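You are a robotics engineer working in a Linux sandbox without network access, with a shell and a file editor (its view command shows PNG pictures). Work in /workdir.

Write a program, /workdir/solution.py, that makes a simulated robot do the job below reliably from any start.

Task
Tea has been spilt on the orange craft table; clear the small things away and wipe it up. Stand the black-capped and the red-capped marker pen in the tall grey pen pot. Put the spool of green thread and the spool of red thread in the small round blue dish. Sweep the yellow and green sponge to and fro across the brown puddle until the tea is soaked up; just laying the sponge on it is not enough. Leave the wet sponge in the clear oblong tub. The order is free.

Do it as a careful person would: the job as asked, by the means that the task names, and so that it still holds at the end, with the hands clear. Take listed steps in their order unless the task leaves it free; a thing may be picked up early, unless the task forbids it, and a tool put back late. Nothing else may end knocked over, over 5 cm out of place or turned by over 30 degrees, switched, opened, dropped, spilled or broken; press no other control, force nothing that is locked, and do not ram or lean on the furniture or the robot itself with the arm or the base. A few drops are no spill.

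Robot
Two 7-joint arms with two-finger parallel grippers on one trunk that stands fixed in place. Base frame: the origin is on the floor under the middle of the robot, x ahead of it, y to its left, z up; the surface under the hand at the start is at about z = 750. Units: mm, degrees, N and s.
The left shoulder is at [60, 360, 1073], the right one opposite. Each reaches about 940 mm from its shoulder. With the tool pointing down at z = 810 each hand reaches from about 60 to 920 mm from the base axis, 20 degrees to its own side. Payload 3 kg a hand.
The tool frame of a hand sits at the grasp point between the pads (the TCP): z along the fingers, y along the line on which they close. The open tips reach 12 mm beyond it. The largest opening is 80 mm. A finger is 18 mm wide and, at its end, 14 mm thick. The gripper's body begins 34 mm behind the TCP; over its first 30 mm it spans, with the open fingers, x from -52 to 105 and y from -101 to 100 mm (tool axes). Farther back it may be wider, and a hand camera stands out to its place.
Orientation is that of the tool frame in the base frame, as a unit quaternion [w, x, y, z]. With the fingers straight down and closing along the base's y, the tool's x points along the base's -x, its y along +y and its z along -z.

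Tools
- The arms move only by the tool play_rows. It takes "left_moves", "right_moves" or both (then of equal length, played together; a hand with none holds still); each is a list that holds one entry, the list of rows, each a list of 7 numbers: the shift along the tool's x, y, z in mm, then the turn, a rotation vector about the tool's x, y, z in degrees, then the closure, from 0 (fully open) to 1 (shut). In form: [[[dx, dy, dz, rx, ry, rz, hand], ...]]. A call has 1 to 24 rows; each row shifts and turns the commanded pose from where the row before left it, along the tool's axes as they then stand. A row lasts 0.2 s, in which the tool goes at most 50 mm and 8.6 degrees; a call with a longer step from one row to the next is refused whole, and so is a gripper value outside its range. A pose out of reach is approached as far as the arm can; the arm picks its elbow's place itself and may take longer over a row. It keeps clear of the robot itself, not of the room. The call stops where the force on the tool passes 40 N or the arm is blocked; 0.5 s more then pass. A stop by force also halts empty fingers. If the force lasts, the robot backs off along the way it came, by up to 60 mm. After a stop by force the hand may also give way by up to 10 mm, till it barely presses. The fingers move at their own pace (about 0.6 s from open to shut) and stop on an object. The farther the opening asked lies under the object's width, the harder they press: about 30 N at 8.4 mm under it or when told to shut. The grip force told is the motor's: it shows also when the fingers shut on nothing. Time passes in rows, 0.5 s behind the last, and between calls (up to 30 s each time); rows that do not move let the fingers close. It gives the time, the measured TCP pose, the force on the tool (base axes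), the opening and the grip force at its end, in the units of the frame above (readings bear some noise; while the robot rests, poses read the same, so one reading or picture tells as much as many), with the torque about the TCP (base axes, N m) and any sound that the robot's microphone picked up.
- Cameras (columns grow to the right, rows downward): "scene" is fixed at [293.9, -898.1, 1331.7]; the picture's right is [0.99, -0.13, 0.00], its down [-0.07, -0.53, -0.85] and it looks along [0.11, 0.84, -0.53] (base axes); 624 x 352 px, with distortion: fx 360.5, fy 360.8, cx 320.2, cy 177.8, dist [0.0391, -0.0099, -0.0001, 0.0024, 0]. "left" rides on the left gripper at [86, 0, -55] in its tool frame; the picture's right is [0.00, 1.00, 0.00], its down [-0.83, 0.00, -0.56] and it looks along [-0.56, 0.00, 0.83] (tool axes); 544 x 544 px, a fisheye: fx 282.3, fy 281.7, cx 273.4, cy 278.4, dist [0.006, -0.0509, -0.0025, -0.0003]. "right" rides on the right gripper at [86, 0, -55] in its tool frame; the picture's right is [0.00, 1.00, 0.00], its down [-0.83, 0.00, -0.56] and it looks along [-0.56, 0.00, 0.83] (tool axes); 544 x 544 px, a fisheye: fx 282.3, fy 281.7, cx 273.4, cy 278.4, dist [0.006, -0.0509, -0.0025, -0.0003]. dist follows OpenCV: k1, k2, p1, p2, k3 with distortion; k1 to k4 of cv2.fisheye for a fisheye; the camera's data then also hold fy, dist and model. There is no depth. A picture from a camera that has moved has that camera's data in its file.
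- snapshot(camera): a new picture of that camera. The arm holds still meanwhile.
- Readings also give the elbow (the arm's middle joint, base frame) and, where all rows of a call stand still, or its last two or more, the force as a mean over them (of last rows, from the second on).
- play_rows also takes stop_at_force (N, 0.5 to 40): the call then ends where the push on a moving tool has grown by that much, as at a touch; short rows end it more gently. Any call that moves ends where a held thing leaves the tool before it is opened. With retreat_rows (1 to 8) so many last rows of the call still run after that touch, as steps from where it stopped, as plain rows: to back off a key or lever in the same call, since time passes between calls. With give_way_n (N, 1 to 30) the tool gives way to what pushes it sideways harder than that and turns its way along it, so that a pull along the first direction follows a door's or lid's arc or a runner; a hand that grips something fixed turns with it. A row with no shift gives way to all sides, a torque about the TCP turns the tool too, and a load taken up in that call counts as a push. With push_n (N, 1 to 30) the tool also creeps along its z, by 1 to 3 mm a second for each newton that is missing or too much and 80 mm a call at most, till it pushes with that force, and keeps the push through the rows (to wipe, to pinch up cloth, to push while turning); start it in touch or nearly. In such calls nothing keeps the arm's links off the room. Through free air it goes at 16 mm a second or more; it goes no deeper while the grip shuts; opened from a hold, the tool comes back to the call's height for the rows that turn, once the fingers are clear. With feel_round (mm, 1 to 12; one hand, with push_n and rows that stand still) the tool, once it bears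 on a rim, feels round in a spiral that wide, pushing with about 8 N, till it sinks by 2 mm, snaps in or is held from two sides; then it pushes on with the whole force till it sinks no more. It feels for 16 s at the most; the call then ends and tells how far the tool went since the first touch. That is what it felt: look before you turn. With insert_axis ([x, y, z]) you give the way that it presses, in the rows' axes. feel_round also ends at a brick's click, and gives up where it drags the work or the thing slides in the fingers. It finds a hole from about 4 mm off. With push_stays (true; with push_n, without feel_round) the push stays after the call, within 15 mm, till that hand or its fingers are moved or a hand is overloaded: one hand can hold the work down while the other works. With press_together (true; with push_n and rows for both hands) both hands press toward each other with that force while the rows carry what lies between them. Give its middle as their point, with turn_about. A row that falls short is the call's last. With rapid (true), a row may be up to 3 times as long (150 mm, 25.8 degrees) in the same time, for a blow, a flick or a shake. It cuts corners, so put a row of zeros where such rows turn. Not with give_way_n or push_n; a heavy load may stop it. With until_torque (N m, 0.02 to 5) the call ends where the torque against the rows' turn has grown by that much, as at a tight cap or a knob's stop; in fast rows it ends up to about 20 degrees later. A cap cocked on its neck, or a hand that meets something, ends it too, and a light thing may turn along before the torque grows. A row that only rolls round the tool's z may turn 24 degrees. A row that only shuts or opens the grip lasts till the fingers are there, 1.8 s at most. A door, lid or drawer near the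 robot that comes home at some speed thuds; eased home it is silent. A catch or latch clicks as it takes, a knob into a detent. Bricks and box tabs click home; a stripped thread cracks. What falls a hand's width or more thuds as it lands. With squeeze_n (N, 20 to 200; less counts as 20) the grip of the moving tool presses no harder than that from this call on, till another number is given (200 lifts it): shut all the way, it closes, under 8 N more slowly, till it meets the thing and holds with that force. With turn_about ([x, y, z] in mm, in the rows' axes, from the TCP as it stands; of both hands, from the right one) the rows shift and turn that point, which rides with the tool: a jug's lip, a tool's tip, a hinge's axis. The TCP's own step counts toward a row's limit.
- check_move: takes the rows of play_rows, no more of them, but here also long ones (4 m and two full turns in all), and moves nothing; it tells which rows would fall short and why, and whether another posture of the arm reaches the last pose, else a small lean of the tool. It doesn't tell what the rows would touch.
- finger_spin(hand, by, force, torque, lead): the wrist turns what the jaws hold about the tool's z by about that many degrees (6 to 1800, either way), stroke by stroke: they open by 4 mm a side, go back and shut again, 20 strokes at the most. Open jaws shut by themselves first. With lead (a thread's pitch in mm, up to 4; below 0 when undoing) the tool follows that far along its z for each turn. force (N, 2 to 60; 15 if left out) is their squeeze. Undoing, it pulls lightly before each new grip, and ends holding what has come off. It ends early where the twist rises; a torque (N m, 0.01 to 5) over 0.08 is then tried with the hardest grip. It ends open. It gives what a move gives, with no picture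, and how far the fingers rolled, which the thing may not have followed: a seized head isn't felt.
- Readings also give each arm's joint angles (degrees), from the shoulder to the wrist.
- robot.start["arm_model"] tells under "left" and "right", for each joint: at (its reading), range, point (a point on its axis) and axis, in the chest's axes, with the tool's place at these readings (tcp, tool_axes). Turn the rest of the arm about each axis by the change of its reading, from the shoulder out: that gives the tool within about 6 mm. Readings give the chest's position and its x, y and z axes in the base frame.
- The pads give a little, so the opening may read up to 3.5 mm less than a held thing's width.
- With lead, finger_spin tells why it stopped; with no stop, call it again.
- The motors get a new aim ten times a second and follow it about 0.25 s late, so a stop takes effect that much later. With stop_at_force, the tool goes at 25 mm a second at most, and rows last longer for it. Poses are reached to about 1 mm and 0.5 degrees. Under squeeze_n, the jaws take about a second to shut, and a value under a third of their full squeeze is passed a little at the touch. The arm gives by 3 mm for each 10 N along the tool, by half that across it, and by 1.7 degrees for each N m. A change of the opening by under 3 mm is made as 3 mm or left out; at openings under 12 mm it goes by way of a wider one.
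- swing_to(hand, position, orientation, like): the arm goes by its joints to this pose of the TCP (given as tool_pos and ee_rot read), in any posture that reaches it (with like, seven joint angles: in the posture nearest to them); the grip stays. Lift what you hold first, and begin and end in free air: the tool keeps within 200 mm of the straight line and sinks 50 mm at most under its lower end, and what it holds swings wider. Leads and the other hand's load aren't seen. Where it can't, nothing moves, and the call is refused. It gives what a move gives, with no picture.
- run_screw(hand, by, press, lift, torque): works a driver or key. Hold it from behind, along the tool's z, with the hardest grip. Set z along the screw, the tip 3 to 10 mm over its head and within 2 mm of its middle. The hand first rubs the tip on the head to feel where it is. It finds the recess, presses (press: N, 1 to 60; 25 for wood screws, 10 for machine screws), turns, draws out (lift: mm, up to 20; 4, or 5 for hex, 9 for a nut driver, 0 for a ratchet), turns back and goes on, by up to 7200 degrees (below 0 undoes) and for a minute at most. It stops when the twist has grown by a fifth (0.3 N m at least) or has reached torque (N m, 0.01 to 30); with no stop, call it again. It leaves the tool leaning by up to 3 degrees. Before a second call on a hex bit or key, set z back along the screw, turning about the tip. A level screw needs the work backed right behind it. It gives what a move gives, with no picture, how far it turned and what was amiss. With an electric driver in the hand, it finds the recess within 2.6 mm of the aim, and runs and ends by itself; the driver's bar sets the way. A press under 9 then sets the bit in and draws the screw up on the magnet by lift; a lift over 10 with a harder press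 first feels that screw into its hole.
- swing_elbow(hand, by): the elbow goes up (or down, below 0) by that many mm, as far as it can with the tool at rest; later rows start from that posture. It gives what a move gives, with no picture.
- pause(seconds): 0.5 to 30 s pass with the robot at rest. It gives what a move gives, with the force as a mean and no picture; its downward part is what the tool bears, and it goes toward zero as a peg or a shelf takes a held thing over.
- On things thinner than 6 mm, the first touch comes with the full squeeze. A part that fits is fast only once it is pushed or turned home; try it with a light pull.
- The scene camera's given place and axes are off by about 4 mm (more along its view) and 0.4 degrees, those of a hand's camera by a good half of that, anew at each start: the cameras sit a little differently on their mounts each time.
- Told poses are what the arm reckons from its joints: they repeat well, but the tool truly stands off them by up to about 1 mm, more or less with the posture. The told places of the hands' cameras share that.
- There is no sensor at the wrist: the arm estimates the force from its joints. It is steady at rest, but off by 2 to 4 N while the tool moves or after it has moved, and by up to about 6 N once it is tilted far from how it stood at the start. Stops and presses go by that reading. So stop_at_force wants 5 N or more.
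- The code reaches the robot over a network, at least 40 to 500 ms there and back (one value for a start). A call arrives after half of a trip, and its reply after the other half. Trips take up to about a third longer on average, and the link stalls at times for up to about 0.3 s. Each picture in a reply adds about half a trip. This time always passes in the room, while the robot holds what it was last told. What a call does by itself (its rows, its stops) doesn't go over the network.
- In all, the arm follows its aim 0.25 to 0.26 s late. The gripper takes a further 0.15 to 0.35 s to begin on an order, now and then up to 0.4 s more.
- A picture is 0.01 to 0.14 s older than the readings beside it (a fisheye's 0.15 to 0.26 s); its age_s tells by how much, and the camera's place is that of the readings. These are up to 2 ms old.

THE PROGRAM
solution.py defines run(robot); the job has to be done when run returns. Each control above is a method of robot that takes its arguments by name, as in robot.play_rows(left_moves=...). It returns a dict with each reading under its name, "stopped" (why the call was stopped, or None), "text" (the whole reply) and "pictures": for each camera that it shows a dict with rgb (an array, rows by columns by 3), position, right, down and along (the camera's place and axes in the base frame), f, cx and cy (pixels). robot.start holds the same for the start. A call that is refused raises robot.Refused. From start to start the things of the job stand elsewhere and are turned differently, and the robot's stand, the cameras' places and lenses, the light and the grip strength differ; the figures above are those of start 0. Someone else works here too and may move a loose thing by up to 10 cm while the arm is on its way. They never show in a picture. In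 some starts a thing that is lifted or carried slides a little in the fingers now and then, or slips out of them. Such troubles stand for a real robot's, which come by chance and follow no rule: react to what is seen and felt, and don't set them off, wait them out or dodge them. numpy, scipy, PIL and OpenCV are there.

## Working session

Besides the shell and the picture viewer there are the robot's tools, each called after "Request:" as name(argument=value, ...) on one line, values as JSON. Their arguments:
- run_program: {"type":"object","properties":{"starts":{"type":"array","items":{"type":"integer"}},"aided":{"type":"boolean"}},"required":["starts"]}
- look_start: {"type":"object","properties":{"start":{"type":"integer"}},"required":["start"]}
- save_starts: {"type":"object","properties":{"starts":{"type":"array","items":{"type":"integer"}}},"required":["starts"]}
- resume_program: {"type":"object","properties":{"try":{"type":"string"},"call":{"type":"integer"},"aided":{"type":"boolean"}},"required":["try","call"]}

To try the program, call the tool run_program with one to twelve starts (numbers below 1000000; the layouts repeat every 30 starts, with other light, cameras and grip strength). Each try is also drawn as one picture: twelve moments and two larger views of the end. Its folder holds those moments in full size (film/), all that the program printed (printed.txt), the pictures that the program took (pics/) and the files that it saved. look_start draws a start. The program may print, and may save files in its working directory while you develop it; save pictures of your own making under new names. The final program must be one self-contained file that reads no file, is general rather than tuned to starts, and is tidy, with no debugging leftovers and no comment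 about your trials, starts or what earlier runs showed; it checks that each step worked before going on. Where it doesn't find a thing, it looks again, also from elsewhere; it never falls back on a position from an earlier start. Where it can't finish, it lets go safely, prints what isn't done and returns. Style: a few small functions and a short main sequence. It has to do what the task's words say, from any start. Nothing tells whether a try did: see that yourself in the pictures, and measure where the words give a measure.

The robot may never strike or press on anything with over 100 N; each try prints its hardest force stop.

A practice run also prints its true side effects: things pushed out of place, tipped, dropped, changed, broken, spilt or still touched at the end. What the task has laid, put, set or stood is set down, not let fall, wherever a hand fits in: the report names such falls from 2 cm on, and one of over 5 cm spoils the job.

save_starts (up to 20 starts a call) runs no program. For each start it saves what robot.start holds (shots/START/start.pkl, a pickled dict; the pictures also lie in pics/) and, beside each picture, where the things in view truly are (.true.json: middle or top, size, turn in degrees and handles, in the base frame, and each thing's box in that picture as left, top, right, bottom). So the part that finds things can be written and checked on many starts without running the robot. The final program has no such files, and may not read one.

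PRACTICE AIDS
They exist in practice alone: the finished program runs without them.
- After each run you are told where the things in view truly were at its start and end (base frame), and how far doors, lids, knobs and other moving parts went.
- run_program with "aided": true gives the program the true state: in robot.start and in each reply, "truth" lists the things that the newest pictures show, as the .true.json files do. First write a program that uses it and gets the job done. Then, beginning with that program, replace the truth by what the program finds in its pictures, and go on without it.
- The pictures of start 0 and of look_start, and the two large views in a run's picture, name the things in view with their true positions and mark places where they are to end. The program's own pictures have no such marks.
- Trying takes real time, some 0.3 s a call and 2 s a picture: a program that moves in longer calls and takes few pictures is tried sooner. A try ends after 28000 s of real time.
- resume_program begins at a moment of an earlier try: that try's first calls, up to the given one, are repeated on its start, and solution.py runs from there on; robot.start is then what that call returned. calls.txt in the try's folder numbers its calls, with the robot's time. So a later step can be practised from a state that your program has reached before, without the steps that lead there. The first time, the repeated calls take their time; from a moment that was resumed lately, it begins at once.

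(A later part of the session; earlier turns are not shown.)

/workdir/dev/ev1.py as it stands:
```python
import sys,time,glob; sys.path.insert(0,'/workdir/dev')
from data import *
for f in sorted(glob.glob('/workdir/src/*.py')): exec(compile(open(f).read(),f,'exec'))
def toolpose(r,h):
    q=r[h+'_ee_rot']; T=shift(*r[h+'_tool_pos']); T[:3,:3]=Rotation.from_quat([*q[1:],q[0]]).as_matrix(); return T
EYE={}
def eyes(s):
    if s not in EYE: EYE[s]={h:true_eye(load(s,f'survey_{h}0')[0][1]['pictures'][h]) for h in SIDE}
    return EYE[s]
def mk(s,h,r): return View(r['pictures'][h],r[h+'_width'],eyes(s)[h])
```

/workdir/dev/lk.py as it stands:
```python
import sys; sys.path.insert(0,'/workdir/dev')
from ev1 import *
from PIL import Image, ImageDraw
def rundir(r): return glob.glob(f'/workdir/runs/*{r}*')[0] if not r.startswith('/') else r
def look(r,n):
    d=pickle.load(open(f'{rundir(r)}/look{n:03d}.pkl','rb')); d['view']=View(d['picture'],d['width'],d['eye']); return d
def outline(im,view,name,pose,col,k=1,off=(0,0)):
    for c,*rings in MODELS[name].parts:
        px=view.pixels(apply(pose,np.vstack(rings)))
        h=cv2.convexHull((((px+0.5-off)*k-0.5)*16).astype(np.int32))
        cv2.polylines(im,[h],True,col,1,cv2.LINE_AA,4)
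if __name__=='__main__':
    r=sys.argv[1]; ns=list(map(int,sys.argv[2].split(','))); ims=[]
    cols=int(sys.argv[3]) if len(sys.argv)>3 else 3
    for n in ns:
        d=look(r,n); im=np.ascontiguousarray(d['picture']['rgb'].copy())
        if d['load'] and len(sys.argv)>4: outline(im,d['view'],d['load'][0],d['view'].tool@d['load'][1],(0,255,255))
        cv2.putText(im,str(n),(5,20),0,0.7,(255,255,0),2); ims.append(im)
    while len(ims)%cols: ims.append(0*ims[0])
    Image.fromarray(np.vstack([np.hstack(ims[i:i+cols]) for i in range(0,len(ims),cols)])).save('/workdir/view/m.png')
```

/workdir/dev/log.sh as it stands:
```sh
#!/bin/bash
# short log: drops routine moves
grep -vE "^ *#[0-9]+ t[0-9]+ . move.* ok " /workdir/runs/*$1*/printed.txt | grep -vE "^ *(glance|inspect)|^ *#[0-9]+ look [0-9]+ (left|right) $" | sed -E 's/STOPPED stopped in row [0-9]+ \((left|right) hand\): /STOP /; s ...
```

```bash
cd /workdir; export OMP_NUM_THREADS=1 OPENBLAS_NUM_THREADS=1; for r in 120 121 122 125; do echo == $r; dev/log.sh 014_start$r 140 | grep -E "spool|option|!!" | grep -v PICK | head -36; done; python3 dev/lk.py 014_start122 50,51,52,56 2
```

```text
== 120
  find green spool: (646.0,-321.4,771.5) z[0.00,0.00,1.00] L0.85 err [-2.   0.6  0.5]
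  find red spool: (529.4,-417.8,771.5) z[0.00,0.00,1.00] L0.80 err [-1.6  1.2  0.5]
  option c9 (647,-321,795) lean(0,15) yaw-0 op58
    find green spool: (646.4,-322.2,771.5) z[0.00,0.00,1.00] L0.76 err [-1.6 -0.2  0.5]
  option c9 (647,-322,795) lean(0,15) yaw-0 op58
    find green spool: (646.9,-322.8,771.5) z[0.00,0.00,1.00] L0.57 err [-1.1 -0.8  0.5]
  find green spool: (645.3,-320.1,764.0) z[1.00,0.06,0.00] L0.63 err [-1.7  0.9  0. ]
  find red spool: (529.5,-417.7,771.5) z[0.00,0.00,1.00] L0.82 err [-1.5  1.3  0.5]
PUT_AWAY ['green spool']  (call 37, cpu 37)
    option c75 (665,-319,769) lean(4,14) yaw-176 op54
      find green spool: (645.6,-321.5,764.0) z[1.00,0.05,0.00] L0.50 err [-1.4 -0.5  0. ]
    option c53 (665,-321,769) lean(4,14) yaw-176 op54
      find green spool: NONE
    !! pick Setback('the green spool is not between the fingers')
  !! put_away Setback('the green spool is not between the fingers')
trying again: the green spool is not between the fingers
    find green spool: (645.6,-320.2,764.0) z[-1.00,-0.05,0.00] L0.62 err [-1.4  0.8  0. ]
    find red spool: (529.4,-417.8,771.5) z[0.00,0.00,1.00] L0.81 err [-1.6  1.2  0.5]
PUT_AWAY ['green spool']  (call 59, cpu 54)
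    option c112 (665,-320,769) lean(4,14) yaw-176 op54
      find green spool: (645.8,-321.7,764.0) z[-1.00,-0.05,0.00] L0.50 err [-1.2 -0.7  0. ]
    option c91 (665,-321,769) lean(4,14) yaw-177 op54
      find green spool: NONE
    !! pick Setback('the green spool is not between the fingers')
  !! put_away Setback('the green spool is not between the fingers')
trying again: the green spool is not between the fingers
    find green spool: (645.8,-320.2,764.0) z[-1.00,-0.05,0.00] L0.63 err [-1.2  0.8  0. ]
    find red spool: (529.7,-417.9,771.5) z[0.00,0.00,1.00] L0.82 err [-1.3  1.1  0.5]
PUT_AWAY ['green spool']  (call 81, cpu 74)
    option c143 (665,-320,769) lean(4,14) yaw-176 op54
      find green spool: (645.9,-321.6,764.0) z[-1.00,-0.05,0.00] L0.50 err [-1.1 -0.6  0. ]
    option c121 (665,-321,769) lean(4,14) yaw-176 op54
      find green spool: NONE
    !! pick Setback('the green spool is not between the fingers')
  !! put_away Setback('the green spool is not between the fingers')
trying again: the green spool is not between the fingers
== 121
  find green spool: (732.9,-175.7,771.5) z[0.00,0.00,1.00] L0.80 err [-0.1 -0.7  0.5]
  find red spool: (626.6,-40.1,771.5) z[0.00,0.00,1.00] L0.83 err [ 0.6 -0.1  0.5]
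  option c9 (733,-176,795) lean(0,-0) yaw-0 op58
    find green spool: (733.0,-174.9,771.5) z[0.00,0.00,1.00] L0.77 err [0.  0.1 0.5]
  option c0 (733,-175,795) lean(0,-0) yaw-0 op58
    find green spool: (735.6,-175.1,771.5) z[0.00,0.00,1.00] L0.45 err [ 2.6 -0.1  0.5]
  find green spool: (715.7,-177.1,771.5) z[0.00,0.00,1.00] L0.81 err [-0.3 -1.1  0.5]
  find red spool: (626.2,-40.1,771.5) z[0.00,0.00,1.00] L0.83 err [ 0.2 -0.1  0.5]
PUT_AWAY ['green spool']  (call 37, cpu 36)
    option c9 (716,-177,795) lean(0,-0) yaw-0 op58
      find green spool: (716.3,-176.5,771.5) z[0.00,0.00,1.00] L0.77 err [ 0.3 -0.5  0.5]
    option c0 (716,-177,795) lean(0,-0) yaw-0 op58
      find green spool: (718.4,-176.3,771.5) z[0.00,0.00,1.00] L0.46 err [ 2.4 -0.3  0.5]
  option c53 (753,-350,810) lean(0,-0) yaw-0 op40
    held green spool: [ 0.   0.  23.5] tilt0.0 -> [-2.7  0.  26. ] tilt-0.8 L0.59
  option c41 (754,-349,810) lean(0,1) yaw-0 op40
    held green spool: [-2.7  0.  26. ] tilt-0.8 -> [-5.1  0.  27.4] tilt-2.5 L0.50
    find green spool: (752.9,-348.1,779.2) z[0.00,0.00,1.00] L0.72 err [-0.1 -0.1  0.2]
  option c1 (626,-40,795) lean(0,-0) yaw-0 op58
    find red spool: (626.2,-39.8,771.5) z[0.00,0.00,1.00] L0.77 err [0.2 0.2 0.5]
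  option c1 (626,-40,795) lean(0,-0) yaw-0 op58
    find red spool: (625.8,-39.7,771.5) z[0.00,0.00,1.00] L0.62 err [-0.2  0.3  0.5]
  find green spool: (752.1,-350.2,779.2) z[0.00,0.00,1.00] L0.79 err [-0.9 -2.2  0.2]
  find red spool: (625.6,-40.9,764.0) z[-1.00,0.02,0.00] L0.66 err [ 1.6 -0.9  0. ]
PUT_AWAY ['red spool']  (call 79, cpu 59)
    option c23 (645,-41,766) lean(0,24) yaw179 op54
      find red spool: (624.0,-40.4,764.0) z[-1.00,0.00,0.00] L0.57 err [-0.  -0.4  0. ]
    option c0 (643,-40,766) lean(0,24) yaw180 op54
      find red spool: NONE
    !! pick Setback('the red spool is not between the fingers')
  !! put_away Setback('the red spool is not between the fingers')
trying again: the red spool is not between the fingers
    find green spool: (752.0,-350.2,779.2) z[0.00,0.00,1.00] L0.79 err [-1.  -2.2  0.2]
    find red spool: (625.4,-40.7,764.0) z[-1.00,-0.01,0.00] L0.65 err [ 1.4 -0.7  0. ]
PUT_AWAY ['red spool']  (call 101, cpu 78)
    option c39 (606,-41,766) lean(0,-14) yaw0 op54
== 122
  find green spool: (605.0,-99.1,771.5) z[0.00,0.00,1.00] L0.84 err [-1.   0.9  0.5]
  find red spool: (656.0,-285.4,771.5) z[0.00,0.00,1.00] L0.79 err [-1.   0.6  0.5]
  option c16 (605,-99,795) lean(0,-0) yaw45 op58
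    find green spool: (606.1,-101.9,771.5) z[0.00,0.00,1.00] L0.78 err [ 0.1 -1.9  0.5]
  option c5 (606,-102,795) lean(0,-0) yaw45 op58
    find green spool: (605.7,-102.9,771.5) z[0.00,0.00,1.00] L0.49 err [-0.3 -2.9  0.5]
  find green spool: NONE
  find red spool: (655.9,-285.2,771.5) z[0.00,0.00,1.00] L0.79 err [-1.1  0.8  0.5]
  find green spool: NONE
  find green spool: NONE
  find green spool: NONE
  find green spool: NONE
  find green spool: (597.8,-108.8,764.0) z[0.68,0.73,0.00] L0.50 err [-0.2  0.2  0. ]
  find red spool: (656.8,-285.2,771.5) z[0.00,0.00,1.00] L0.76 err [-0.2  0.8  0.5]
PUT_AWAY ['green spool']  (call 63, cpu 56)
    option c38 (611,-95,766) lean(-18,16) yaw-133 op54
      find green spool: (598.6,-109.6,764.0) z[0.70,0.71,0.00] L0.43 err [ 0.6 -0.6  0. ]
    option c18 (612,-96,766) lean(-17,17) yaw-135 op54
      find green spool: NONE
    !! pick Setback('the green spool is not between the fingers')
  !! put_away Setback('the green spool is not between the fingers')
trying again: the green spool is not between the fingers
    find green spool: (598.8,-106.5,764.0) z[0.68,0.73,0.00] L0.46 err [0.8 2.5 0. ]
    find red spool: (656.3,-285.0,771.5) z[0.00,0.00,1.00] L0.79 err [-0.7  1.   0.5]
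PUT_AWAY ['green spool']  (call 85, cpu 75)
    option c68 (612,-92,766) lean(-18,16) yaw-133 op54
      find green spool: (598.6,-109.3,764.0) z[0.71,0.71,0.00] L0.43 err [ 0.6 -0.3  0. ]
    option c48 (612,-95,766) lean(-17,17) yaw-135 op54
      find green spool: NONE
    !! pick Setback('the green spool is not between the fingers')
  !! put_away Setback('the green spool is not between the fingers')
trying again: the green spool is not between the fingers
    find green spool: (598.0,-107.7,764.0) z[0.68,0.74,0.00] L0.44 err [-0.   1.3  0. ]
    find red spool: (656.4,-285.1,771.5) z[0.00,0.00,1.00] L0.79 err [-0.6  0.9  0.5]
PUT_AWAY ['green spool']  (call 107, cpu 93)
    option c99 (611,-93,766) lean(-18,16) yaw-132 op54
== 125
  find green spool: (908.1,-397.9,771.5) z[0.00,0.00,1.00] L0.74 err [-1.9  0.1  0.5]
  find red spool: (681.4,-208.8,771.5) z[0.00,0.00,1.00] L0.81 err [-0.6  1.2  0.5]
  option c59 (906,-396,794) lean(-28,-28) yaw135 op42
    find green spool: (910.4,-399.0,771.5) z[0.00,0.00,1.00] L0.73 err [ 0.4 -1.   0.5]
  option c41 (909,-397,794) lean(-28,-28) yaw135 op42
    find green spool: NONE
  !! pick Setback('the green spool is not between the fingers')
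trying again: the green spool is not between the fingers
    find green spool: (907.8,-397.9,771.5) z[0.00,0.00,1.00] L0.74 err [-2.2  0.1  0.5]
    find red spool: (681.1,-209.0,771.5) z[0.00,0.00,1.00] L0.81 err [-0.9  1.   0.5]
  option c89 (906,-396,794) lean(-28,-28) yaw135 op42
    find green spool: (910.2,-399.0,771.5) z[0.00,0.00,1.00] L0.73 err [ 0.2 -1.   0.5]
  option c71 (908,-397,794) lean(-28,-28) yaw135 op42
    find green spool: (910.5,-399.2,771.5) z[0.00,0.00,1.00] L0.38 err [ 0.5 -1.2  0.5]
  find green spool: NONE
  find red spool: (681.4,-208.9,771.5) z[0.00,0.00,1.00] L0.80 err [-0.6  1.1  0.5]
  find green spool: NONE
  find green spool: NONE
  find green spool: NONE
  find green spool: NONE
  find green spool: NONE
  find red spool: (680.7,-209.5,771.5) z[0.00,0.00,1.00] L0.82 err [-1.3  0.5  0.5]
  find green spool: NONE
  find green spool: NONE
  find green spool: NONE
  find green spool: NONE
  option c11 (681,-210,795) lean(-0,-0) yaw-60 op58
    find red spool: (682.3,-209.8,771.5) z[0.00,0.00,1.00] L0.78 err [0.3 0.2 0.5]
  option c1 (682,-210,795) lean(-0,-0) yaw-60 op58
    find red spool: (682.4,-210.0,771.5) z[0.00,0.00,1.00] L0.69 err [0.4 0.  0.5]
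  find green spool: NONE
  find red spool: (675.3,-199.8,764.0) z[-0.50,0.86,0.00] L0.66 err [-1.7  2.2 -0. ]
PUT_AWAY ['red spool']  (call 114, cpu 95)
    option c18 (685,-217,766) lean(21,12) yaw120 op54
      find red spool: (675.9,-200.9,764.0) z[-0.51,0.86,0.00] L0.69 err [-1.1  1.1 -0. ]
    option c0 (686,-218,766) lean(21,12) yaw121 op54
```

View /workdir/view/m.png

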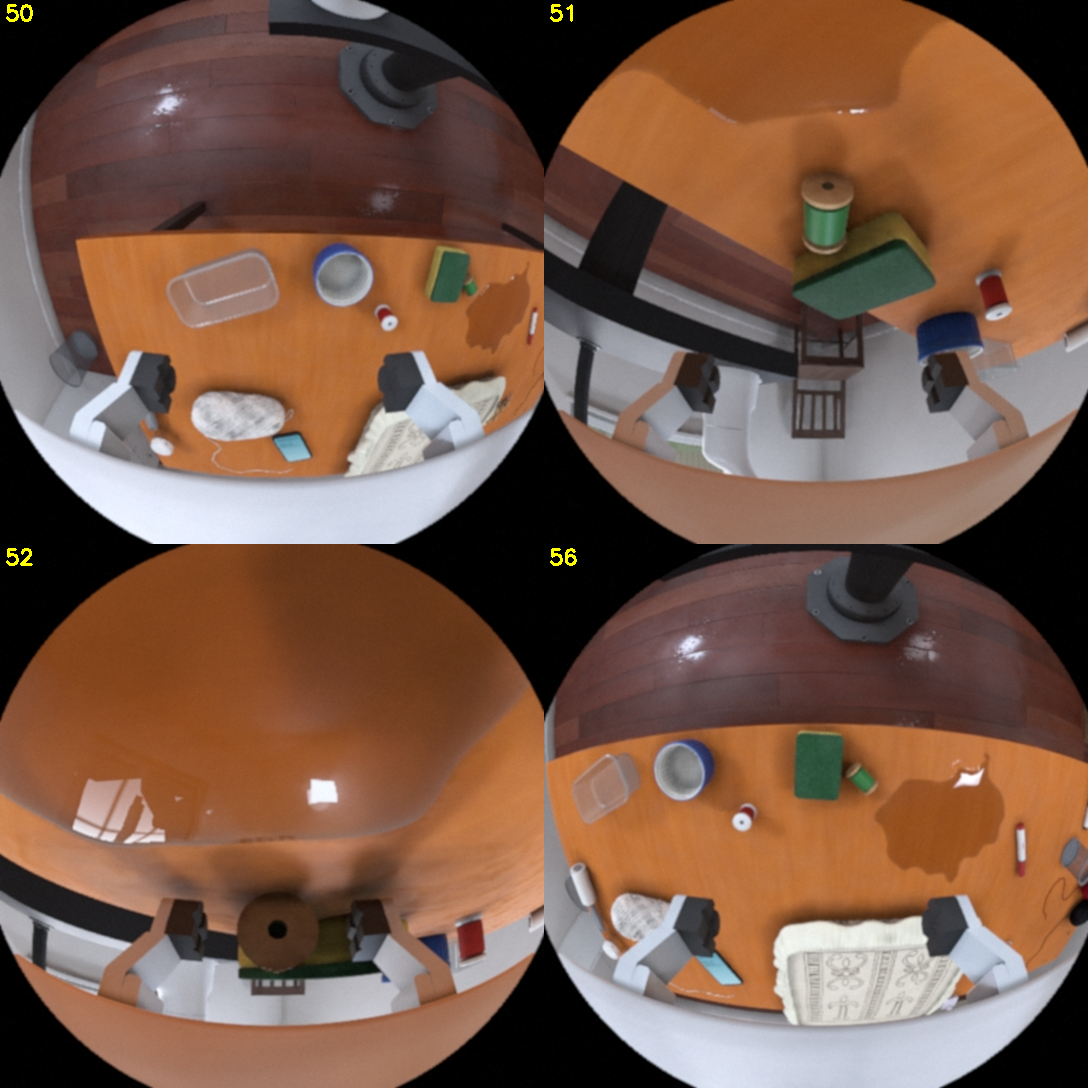

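```bash
cd /workdir && wc -l src/*.py && cat dev/build.sh && cat src/a_base.py src/b_see.py
```

```text
  177 src/a_base.py
  320 src/b_see.py
  237 src/c_plan.py
  250 src/d_rig.py
  221 src/e_job.py
 1205 total
#!/bin/bash
cd /workdir
cat src/a_base.py src/b_see.py src/c_plan.py src/d_rig.py src/e_job.py > solution.py
if [ "$1" != clean ]; then cat dev/trace.py >> solution.py; [ -n "$1" ] && cat "$1" >> solution.py; fi
python3 -c "import ast;ast.parse(open('/workdir/solution.py').read())" && wc -l solution.py
"""Clear the pens and spools off the craft table, wipe up the tea and leave the sponge in the tub.

Units are mm, degrees and N; poses are 4x4 matrices in the robot's base frame.
"""
from collections import namedtuple
from itertools import groupby, islice, product

import cv2
import numpy as np
from scipy.optimize import minimize
from scipy.spatial import KDTree
from scipy.spatial.transform import Rotation

TABLE = 750.0
SIDE = {"left": 1, "right": -1}
OTHER = {"left": "right", "right": "left"}
UP = np.array([0.0, 0.0, 1.0])
NOTHING = np.zeros((0, 3))


class Setback(Exception):
    """A step did not work; the table has to be looked at again."""


class OutOfReach(Setback):
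    """The hand has no free way to do the step."""


# ---------------------------------------------------------------- geometry

def shift(x=0.0, y=0.0, z=0.0):
    pose = np.eye(4)
    pose[:3, 3] = x, y, z
    return pose


def turn(x=0.0, y=0.0, z=0.0):
    """The turn by a rotation vector."""
    pose = np.eye(4)
    pose[:3, :3] = cv2.Rodrigues(np.radians([x, y, z], dtype=float))[0]
    return pose


def turned(pose, rotation):
    """The pose turned where it is, about the base's axes."""
    result = rotation @ pose
    result[:3, 3] = pose[:3, 3]
    return result


def raised(pose, height):
    return shift(z=max(height - pose[2, 3], 0)) @ pose


def facing(yaw, tilt=0.0):
    """A tool that points down with its camera behind it, then is tilted forward (which lowers the camera)."""
    return turn(z=yaw) @ turn(y=180 - tilt)


def apply(pose, points):
    return points @ pose[:3, :3].T + pose[:3, 3]


def unit(vectors):
    return vectors / (np.linalg.norm(vectors, axis=-1, keepdims=True) + 1e-9)


def heading(vector):
    return np.degrees(np.arctan2(vector[1], vector[0]))


def gap(a, b):
    """The level distance between two poses."""
    return np.linalg.norm(a[:2, 3] - b[:2, 3])


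def angle_between(a, b):
    return np.degrees(np.arccos(np.clip((np.sum(a[:3, :3] * b[:3, :3]) - 1) / 2, -1, 1)))


def ramp(value, zero, one):
    return np.clip((value - zero) / (one - zero), 0, 1)


def level_grid(low, high, step):
    return np.dstack(np.meshgrid(np.arange(low[0], high[0], step), np.arange(low[1], high[1], step), indexing="ij"))


def at_level(points, z):
    return np.concatenate([points, np.full((*points.shape[:-1], 1), z)], axis=-1)


def rim_points(polygon, count):
    """Evenly spaced points along a polygon, the outward normals there, and their spacing."""
    closed = np.vstack([polygon, polygon[:1]])
    edges = np.diff(closed, axis=0)
    run = np.r_[0, np.cumsum(np.linalg.norm(edges, axis=1))]
    at = np.arange(count) * run[-1] / count
    points = np.c_[np.interp(at, run, closed[:, 0]), np.interp(at, run, closed[:, 1])]
    along = unit(edges[np.searchsorted(run[:-1], at, side="right") - 1])
    return points, np.c_[along[:, 1], -along[:, 0]], run[-1] / count


def within(polygon, points):
    edges = np.roll(polygon, -1, axis=0) - polygon
    normals = np.c_[edges[:, 1], -edges[:, 0]]
    return np.all(points @ normals.T <= np.sum(polygon * normals, axis=1), axis=-1)


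def ring(radius, z, length=0.0, width=0.0):
    """A level circle or, with a length and a width, a rectangle with corners of that radius."""
    angle = np.radians(np.arange(3.75, 360, 7.5))
    circle = np.c_[np.cos(angle), np.sin(angle)]
    polygon = radius * circle + np.sign(circle) * np.maximum(np.array([length, width]) / 2 - radius, 0)
    return at_level(rim_points(polygon, 48)[0], z)


def rod(radius, low, high):
    return ring(radius, low), ring(radius, high)


# ---------------------------------------------------------------- the things and the hand

# parts: convex bodies, each a colour and two rings of points, the most telling one first;
# rests: how the thing can lie on a level floor, each with the turn about the vertical after which it looks the same;
# box: what it takes up in the hand.
Model = namedtuple("Model", "parts rests box")
Box = namedtuple("Box", "pose half rounding")
LYING = turn(y=90)


def pen_model(cap):
    parts = [(cap, *rod(9, 20, 66.5)), ("white", *rod(8.5, -59.5, 20))]
    return Model(parts, [(shift(z=9) @ LYING, 360)], Box(shift(), (9, 9, 67.5), 8))


def spool_model(thread, flange):
    parts = [(thread, *rod(12, -18, 18)), (flange, *rod(14, 18, 21.5)), (flange, *rod(14, -21.5, -18))]
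    return Model(parts, [(shift(z=21.5), 0), (shift(z=14) @ LYING, 180)], Box(shift(), (14, 14, 21.5), 11))


MODELS = {
    "pot": Model([("grey", *rod(41, -49, -41)), ("veil", *rod(41, -49, 49))],
                 [(shift(z=49), 0)], Box(shift(), (40, 40, 49), 0)),
    "dish": Model([("grey", *rod(44, 22.5, 23)), ("blue", ring(40, -23), ring(44, 21))],
                  [(shift(z=23), 0)], Box(shift(), (44, 44, 23), 0)),
    "tub": Model([("veil", ring(16, -30, 144, 74), ring(21, 30, 162, 90))],
                 [(shift(z=30.5), 180)], Box(shift(), (81, 45, 30.5), 0)),
    "black pen": pen_model("black"),
    "red pen": pen_model("red"),
    "green spool": spool_model("green", "tan"),
    "red spool": spool_model("red", "white"),
    "sponge": Model([("green", ring(7, 9, 93, 61), ring(7, 16, 93, 61)),
                     ("yellow", ring(7, -16, 93, 61), ring(7, 9, 93, 61))],
                    [(shift(z=16), 180), (shift(z=16) @ turn(x=180), 180)], Box(shift(), (47, 31, 16), 5)),
}
HOME = {"black pen": "pot", "red pen": "pot", "green spool": "dish", "red spool": "dish", "sponge": "tub"}
FLOOR = {"pot": TABLE + 4, "dish": TABLE + 7.7, "tub": TABLE + 4}
RIM = {"pot": TABLE + 98, "dish": TABLE + 46, "tub": TABLE + 61}


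def hand_boxes(opening):
    """The fingers, the gripper's body, its camera and the flange, in the tool's frame."""
    boxes = []
    for side in (1, -1):
        boxes += [Box(shift(0, side * (opening / 2 + 7), 4), (9, 7, 8), 1),
                  Box(shift(0, side * (opening / 2 + 14), -11) @ turn(x=side * 33), (9.5, 5.5, 12), 1),
                  Box(shift(0, side * (opening / 2 + 18), -28), (10.5, 8.5, 7), 1)]
    return boxes + [Box(shift(0, 0, -68), (27, 101, 34), 10),
                    Box(shift(-38, 0, -63), (14, 21, 19), 1),
                    Box(shift(94, 0, -64) @ turn(y=-34), (16, 16, 16), 1),
                    Box(shift(55, 0, -80) @ turn(y=-22), (32, 7, 7), 3),
                    Box(shift(0, 0, -185), (48, 48, 85), 40)]


def box_of(name, pose):
    return MODELS[name].box._replace(pose=pose)


# ---------------------------------------------------------------- seeing

CAMERA_MOUNT = shift(85.5, 0, -54.5) @ turn(y=-34.25) @ turn(z=90)
PAD_CORNER = np.array([9, 49.1, -4.3])
PROBES = np.array([-3.5, -2.0, -0.8, 0.8, 2.0, 3.5])
ACROSS = -np.sign(PROBES) / 3
BOX_CELLS = np.array([np.add(cell, corner) / 2 - 1 for cell in product(range(4), repeat=3)
                      for corner in product(range(2), repeat=3)])


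def colour_maps(rgb):
    """How much each pixel has of each colour, from 0 to 1, judged against the table's own orange."""
    light = np.log(cv2.GaussianBlur(rgb.astype(np.float32), (0, 0), 0.7) + 4)
    sample = light[20:340:3, ::3].reshape(-1, 3)
    red_green, green_blue = sample[:, 0] - sample[:, 1], sample[:, 1] - sample[:, 2]
    orange = (abs(red_green - 0.55) < 0.2) & (green_blue > 0.45) & (sample[:, 0] > 4.2)
    table = np.median(sample[orange], axis=0) if orange.sum() > 200 else np.log([187, 111, 59])
    r, g, b = np.moveaxis(light - table.astype(np.float32), 2, 0)
    rg, gb = r - g, g - b
    pale = -(rg + gb) / 1.2
    neutral = ramp(abs(gb - rg + 0.15), 0.42, 0.24) * ramp(pale, 1.45, 1.25)
    return {
        "table": ramp(np.hypot(rg - 0.04, gb - 0.06), 0.32, 0.2) * ramp(r, -1.3, -1.0),
        "white": neutral * ramp(pale, 0.5, 0.8) * ramp(g, -0.25, 0.05),
        "grey": neutral * ramp(pale, 0.6, 0.9) * ramp(r, -1.3, -0.9),
        "veil": neutral * ramp(pale, 0.12, 0.45) * ramp(r, -1.1, -0.75),
        "black": neutral * ramp(pale - r / 2, 0.6, 0.95) * ramp(r, -0.5, -0.9),
        "tan": ramp(np.hypot(rg + 0.31, gb + 0.33), 0.3, 0.14) * ramp(g, -0.2, 0.1) * ramp(gb - rg, -0.2, -0.1),
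        "red": ramp(rg - gb, 0.4, 0.8) * ramp(rg, -0.1, 0.1),
        "green": ramp(gb - rg, 0.2, 0.5) * ramp(-rg - r / 4, 0.55, 0.8),
        "yellow": ramp(np.hypot(rg + 0.32, gb), 0.24, 0.13),
        "blue": ramp(-gb, 0.72, 0.92),
        "shade": np.dstack([r, g, b]),
    }


class View:
    """One picture of a hand's fisheye camera."""

    def __init__(self, picture, opening, eye_in_tool):
        self.picture = picture
        self.axes = np.array([picture["right"], picture["down"], picture["along"]])
        camera = shift(*picture["position"])
        camera[:3, :3] = Rotation.from_matrix(self.axes.T).as_matrix()
        self.tool = camera @ np.linalg.inv(CAMERA_MOUNT)
        self.eye = apply(self.tool, eye_in_tool)
        self.colours = colour_maps(picture["rgb"])
        rows, columns = np.indices(picture["rgb"].shape[:2])
        off_centre = np.hypot(columns - picture["cx"], rows - picture["cy"])
        self.colours["seen"] = (off_centre < picture["f"]).astype(np.float32)
        for box in hand_boxes(opening)[:7]:
            self.hide(box._replace(pose=self.tool @ box.pose), 2)

    def pixels(self, points):
        x, y, z = np.moveaxis((points - self.eye) @ self.axes.T, -1, 0)
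        radius = np.hypot(x, y) + 1e-9
        angle = np.minimum(np.arctan2(radius, z), 1.35)
        scale = angle * np.polyval([*self.picture["dist"][::-1], 1], angle ** 2) / radius
        return np.stack([x * scale * self.picture["f"] + self.picture["cx"],
                         y * scale * self.picture["fy"] + self.picture["cy"]], axis=-1).astype(np.float32)

    def read(self, colour, pixels):
        return cv2.remap(self.colours[colour], pixels, None, cv2.INTER_LINEAR)

    def sees(self, pose):
        return self.read("seen", self.pixels(pose[None, None, :3, 3]))[0, 0] > 0.5

    def hide(self, box, margin):
        """Mark the pixels of a box as not seen."""
        for cell in self.pixels(apply(box.pose, BOX_CELLS * np.add(box.half, margin))).reshape(-1, 8, 2):
            cv2.fillConvexPoly(self.colours["seen"], cv2.convexHull(cell.round().astype(np.int32)), 0)

    def match(self, name, pose):
        """For each part of a thing: the contrast of its colour summed along its outline, and that outline's length."""
        distance = np.linalg.norm(pose[:3, 3] - self.eye)
        ahead = (pose[:3, 3] - self.eye) / distance
        right = unit(np.cross(self.axes[1], ahead))
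        plane = np.array([right, np.cross(ahead, right)])
        parts = [(colour, apply(pose, np.vstack(rings)) - self.eye) for colour, *rings in MODELS[name].parts]
        result, in_front = np.zeros((len(parts), 2)), []
        for i in np.argsort([np.linalg.norm(rays.mean(axis=0)) for _, rays in parts]):
            colour, rays = parts[i]
            cast = rays @ plane.T * (distance / np.maximum(rays @ ahead, 5))[:, None]
            outline = cv2.convexHull(cast.astype(np.float32))[:, 0].astype(float)
            rim, normals, spacing = rim_points(outline, 80)
            probes = rim[:, None] + normals[:, None] * np.clip(distance / 200, 0.6, 2) * PROBES[:, None]
            pixels = self.pixels(pose[:3, 3] + probes @ plane)
            usable = self.read("seen", pixels).min(axis=1) * spacing
            for cover in in_front:
                usable = usable * ~within(cover, probes[:, 0])
            amount, shade = self.read(colour, pixels), self.read("shade", pixels)
            edge = np.linalg.norm(ACROSS @ shade, axis=1) / (np.linalg.norm(np.diff(shade, axis=1), axis=2).sum(axis=1) + 0.15)
            contrast = np.maximum(amount @ ACROSS, (colour != "veil") * amount[:, :2].mean(axis=1) * edge)
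            result[i] = contrast @ usable, usable.sum()
            if colour != "veil":
                in_front.append(outline)
        return result


def pad_corner(view, side):
    """Where the corner between a black pad and its grey finger shows on the plane of the finger's near side."""
    grid = level_grid((30, -24), (60, 17), 0.2) * (side, 1)
    points = np.dstack([np.full(grid.shape[:2], PAD_CORNER[0]), grid])
    light = cv2.remap(view.picture["rgb"][..., 1], view.pixels(apply(view.tool, points)), None, cv2.INTER_CUBIC)
    y, z = np.moveaxis(level_grid((-13, -13), (13.1, 13.1), 0.2), 2, 0)
    on_side, on_slope = (z > 2) & (z < 12), (y + z < -2) & (y + z > -13)
    across = np.where(on_side, y, np.where(on_slope, (y - z) / np.sqrt(2), 99))
    score = cv2.filter2D(light.astype(np.float32), -1, (across * np.exp(-across ** 2 / 1.2)).astype(np.float32))
    return points[np.unravel_index(score.argmax(), score.shape)]


def true_eye(picture):
    """Where a hand's camera really sits in the tool's frame, judged by where the open pads show."""
    nominal = CAMERA_MOUNT[:3, 3]
    view = View(picture, 80, nominal)
    weight, target = 0, 0
    for side in (1, -1):
        ray = unit(pad_corner(view, side) - nominal)
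        off_ray = np.eye(3) - np.outer(ray, ray)
        weight, target = weight + off_ray, target + off_ray @ (PAD_CORNER * (1, side, 1))
    eye = np.linalg.solve(weight, target)
    return eye if np.linalg.norm(eye - nominal) < 12 else nominal


def nearest_views(views, pose):
    return sorted(views, key=lambda view: (not view.sees(pose), np.linalg.norm(view.eye - pose[:3, 3])))[:3]


def likeness(views, name, pose):
    """From 0 to 1, how well the views show the thing at this pose."""
    contrast, length = sum(view.match(name, pose) for view in views).sum(axis=0)
    return contrast / (length + 25)


def is_shown(views, name, pose, least, telling=-np.inf):
    """Whether the thing shows at this pose with each colour in its place, and with that much of its telling part."""
    found = sum(view.match(name, pose) for view in nearest_views(views, pose))
    colours = np.array([part[0] for part in MODELS[name].parts])
    contrast, length = np.array([found[colours == colour].sum(axis=0) for colour in set(colours)]).T
    return found[0, 0] > telling and contrast.sum() > least * (length.sum() + 25) and all(contrast > least / 2 * length - 8)


def refine(views, name, vary, steps, stiffness=0.0):
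    """The best pose of the family vary(*numbers), searched from zeros by the given steps."""
    def misfit(numbers):
        return stiffness * np.linalg.norm(numbers) - likeness(views, name, vary(*numbers))

    simplex = np.vstack([np.zeros(len(steps)), np.diag(steps)])
    options = {"initial_simplex": simplex, "xatol": 0.2, "fatol": 1e-3, "maxfev": 50 * len(steps)}
    return vary(*minimize(misfit, simplex[0], method="Nelder-Mead", options=options).x)


def plan_views(views, colour, grid, level):
    """For each view, the colour on a level grid and how well each place is seen."""
    points = at_level(grid, level)
    values, weights = [], []
    for view in views:
        pixels = view.pixels(points)
        values.append(view.read(colour, pixels))
        weights.append(view.read("seen", pixels) * (300 / np.linalg.norm(points - view.eye, axis=2)) ** 3)
    return np.array(values), np.array(weights)


def plan_map(views, colour, grid, level):
    values, weights = plan_views(views, colour, grid, level)
    return ((values * weights).sum(axis=0) / (weights.sum(axis=0) + 1e-3)).astype(np.float32)


def depth_in(mask, step):
    """How far inside the mask each cell lies."""
    return cv2.distanceTransform(mask.astype(np.uint8), cv2.DIST_L2, 5) * step


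def stencil(points, step):
    """A filter that answers to the points' footprint against its surroundings."""
    reach = int(np.linalg.norm(points[:, :2], axis=1).max() / step) + 8
    inside = np.zeros((2 * reach + 1, 2 * reach + 1), np.uint8)
    corners = np.round((points[:, 1::-1] / step + reach) * 16).astype(np.int32)
    cv2.fillConvexPoly(inside, cv2.convexHull(corners), 1, shift=4)
    around = abs(depth_in(inside == 0, step) - 12) < 6
    return (inside / inside.sum() - around / around.sum()).astype(np.float32)


def rough_poses(views, name, rest, period, low, high):
    """The three places in a level region where the thing's colours fit best."""
    step = 3.0
    grid = level_grid(np.subtract(low, 100), np.add(high, 100), step)
    parts = [(colour, apply(rest, np.vstack(rings))) for colour, *rings in MODELS[name].parts[:2]]
    maps = [plan_map(views, colour, grid, points[:, 2].max() - 5 if colour == "veil" else points[:, 2].mean())
            for colour, points in parts]
    yaws = np.arange(0, max(period, 1), 10)
    scores = np.array([sum(np.sqrt(cv2.filter2D(plan, -1, stencil(apply(turn(z=yaw), points), step)).clip(0))
                           for plan, (_, points) in zip(maps, parts)) for yaw in yaws])
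    score = np.where(np.all((grid >= low) & (grid <= high), axis=2), scores.max(axis=0), -1)
    for _ in range(3):
        cell = np.unravel_index(score.argmax(), score.shape)
        if score[cell] > 0.35:
            yield shift(*grid[cell]) @ turn(z=yaws[scores[:, cell[0], cell[1]].argmax()]) @ rest
        score[np.linalg.norm(grid - grid[cell], axis=2) < max(MODELS[name].box.half)] = -1


def settle(views, name, guess):
    """The guess slid and turned on its floor to where it fits best."""
    return refine(nearest_views(views, guess), name,
                  lambda x, y, yaw: shift(x, y) @ turned(guess, turn(z=yaw)), [3, 3, 4])


def resting_poses(views, name, low, high, floor=TABLE):
    """Where in a region the thing may be resting on a level floor."""
    return [settle(views, name, guess) for rest, period in MODELS[name].rests
            for guess in rough_poses(views, name, shift(z=floor) @ rest, period, low, high)]


def leaning_pose(views, name, pot):
    """How the pen may be standing in the pot."""
    def lean(foot, top, flip):
        axis = unit(np.r_[top - foot, 90])
        tip = unit(np.cross(UP, axis)) * np.degrees(np.arccos(axis[2]))
        return shift(*(pot[:2, 3] + foot), FLOOR["pot"] + 4) @ turn(*tip) @ shift(z=67.5) @ turn(x=flip)

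    views = nearest_views(views, pot)
    wall = ring(27, 0)[::2, :2]
    guesses = [(wall[i], wall[(i + across) % 24], flip) for i in range(24) for across in range(8, 17) for flip in (0, 180)]
    foot, top, flip = max(guesses, key=lambda guess: likeness(views, name, lean(*guess)))
    return refine(views, name, lambda a, b, c, d: lean(foot + (a, b), top + (c, d), flip), [3, 3, 3, 3])


def poses_at_home(views, name, home):
    """How the thing may be resting in its container."""
    if "pen" in name:
        return [leaning_pose(views, name, home)]
    return resting_poses(views, name, home[:2, 3] - 27, home[:2, 3] + 27, FLOOR[HOME[name]])


def held_pose(view, name, grip):
    """Where the held thing shows in the tool's frame; between the pads it can slide and swivel."""
    def vary(x, z, angle):
        return view.tool @ shift(x, 0, z) @ turn(y=angle) @ grip

    slides = product(range(-12, 13, 4), range(-12, 13, 4), range(-24, 25, 8))
    x, z, angle = max(slides, key=lambda slide: likeness([view], name, vary(*slide)) - 0.004 * np.linalg.norm(slide))
    pose = refine([view], name, lambda a, b, c: vary(x + a, z + b, angle + c), [2, 2, 4], stiffness=0.002)
    return np.linalg.inv(view.tool) @ pose if is_shown([view], name, pose, 0.3) else None


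def largest_patch(mask):
    _, labels, stats, _ = cv2.connectedComponentsWithStats(mask.astype(np.uint8))
    return labels == 1 + stats[1:, cv2.CC_STAT_AREA].argmax() if mask.any() else mask


def filled_hull(mask):
    hull = np.zeros(mask.shape, np.uint8)
    if mask.any():
        cv2.fillConvexPoly(hull, cv2.convexHull(cv2.findNonZero(mask.astype(np.uint8))), 1)
    return hull > 0


def columns(tops):
    """The points and the upright lines under them, which a hand coming down has to keep off."""
    points = np.vstack([tops - drop * UP for drop in range(0, 150, 12)])
    points = points[points[:, 2] > TABLE]
    return points[np.unique(np.round(points / (2.5, 2.5, 6)), axis=0, return_index=True)[1]]


def map_table(views):
    """Places well inside the table's edges, and the surface of whatever stands on it in these views."""
    step = 4.0
    grid = level_grid((130, -950), (1150, 950), step)

    def bare_and_seen(level):
        values, weights = plan_views(views, "table", grid, level)
        return np.any((values > 0.5) & (weights > 0.04), axis=0), np.any(weights > 0.04, axis=0)

    bare, seen = bare_and_seen(TABLE + 3)
    table = filled_hull(largest_patch(bare))
    covered = depth_in(depth_in(table & seen & ~bare, step) <= 6, step) <= 6
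    bare, seen = bare_and_seen(TABLE + 40)
    depth = depth_in((depth_in(~covered, step) < 35) & seen & ~bare, step)
    covered |= depth > 0
    broad = depth_in(depth < 75, step) < 115
    rounded = 48 + np.sqrt(50 ** 2 - np.maximum(50 - depth, 0) ** 2)
    height = np.where(depth == 0, 25, np.where(broad, np.minimum(38 + 0.8 * depth, 78), rounded))
    tops = np.dstack([grid, TABLE + height])
    rim = covered & (depth < 9)
    clutter = np.vstack([columns(tops[::2, ::2][rim[::2, ::2]]), tops[::3, ::3][covered[::3, ::3]]])
    return grid[::10, ::10][depth_in(table, step)[::10, ::10] > 65], clutter


def table_shades(views, grid):
    """Where the bare table shows on the grid, and how bright it is there in red, green and blue."""
    shades, weights = plan_views(views, "shade", grid, TABLE)
    shade = np.sum(shades * weights[..., None], axis=0) / (weights.sum(axis=0)[..., None] + 1e-3)
    return plan_map(views, "table", grid, TABLE) > 0.4, shade.astype(np.float32)


def find_puddle(views):
    """Spots that cover the biggest brown stain."""
    step = 2.0
    grid = level_grid((150, -450), (1000, 550), step)
    bare, shade = table_shades(views, grid)
    brown = bare & (shade[..., 0] < -0.11) & (cv2.GaussianBlur(shade[..., 0] - shade[..., 2], (0, 0), 1.5) > 0.08)
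    puddle = filled_hull(largest_patch(depth_in(depth_in(brown, step) <= 2.5, step) <= 2.5))
    return grid[::3, ::3][(depth_in(~puddle, step) < 7)[::3, ::3]]


def find_stains(view, puddle):
    """Spots that cover the tea left where the puddle was; unlike a shadow, it has crisp edges."""
    step = 1.5
    grid = level_grid(puddle.min(axis=0) - 60, puddle.max(axis=0) + 60, step)
    bare, shade = table_shades([view], grid)

    def slope(blur):
        return np.hypot(*np.gradient(cv2.GaussianBlur(shade[..., :2].mean(axis=2), (0, 0), blur / step), step))

    near = KDTree(puddle).query(grid)[0] < 30
    edges = near & (slope(1.5) - slope(6) > 0.012) & (depth_in(bare & (shade[..., 0] > -0.65), step) > 7)
    stains = depth_in(depth_in(~edges, step) < 20, step) > 14
    return grid[::4, ::4][stains[::4, ::4]]
```

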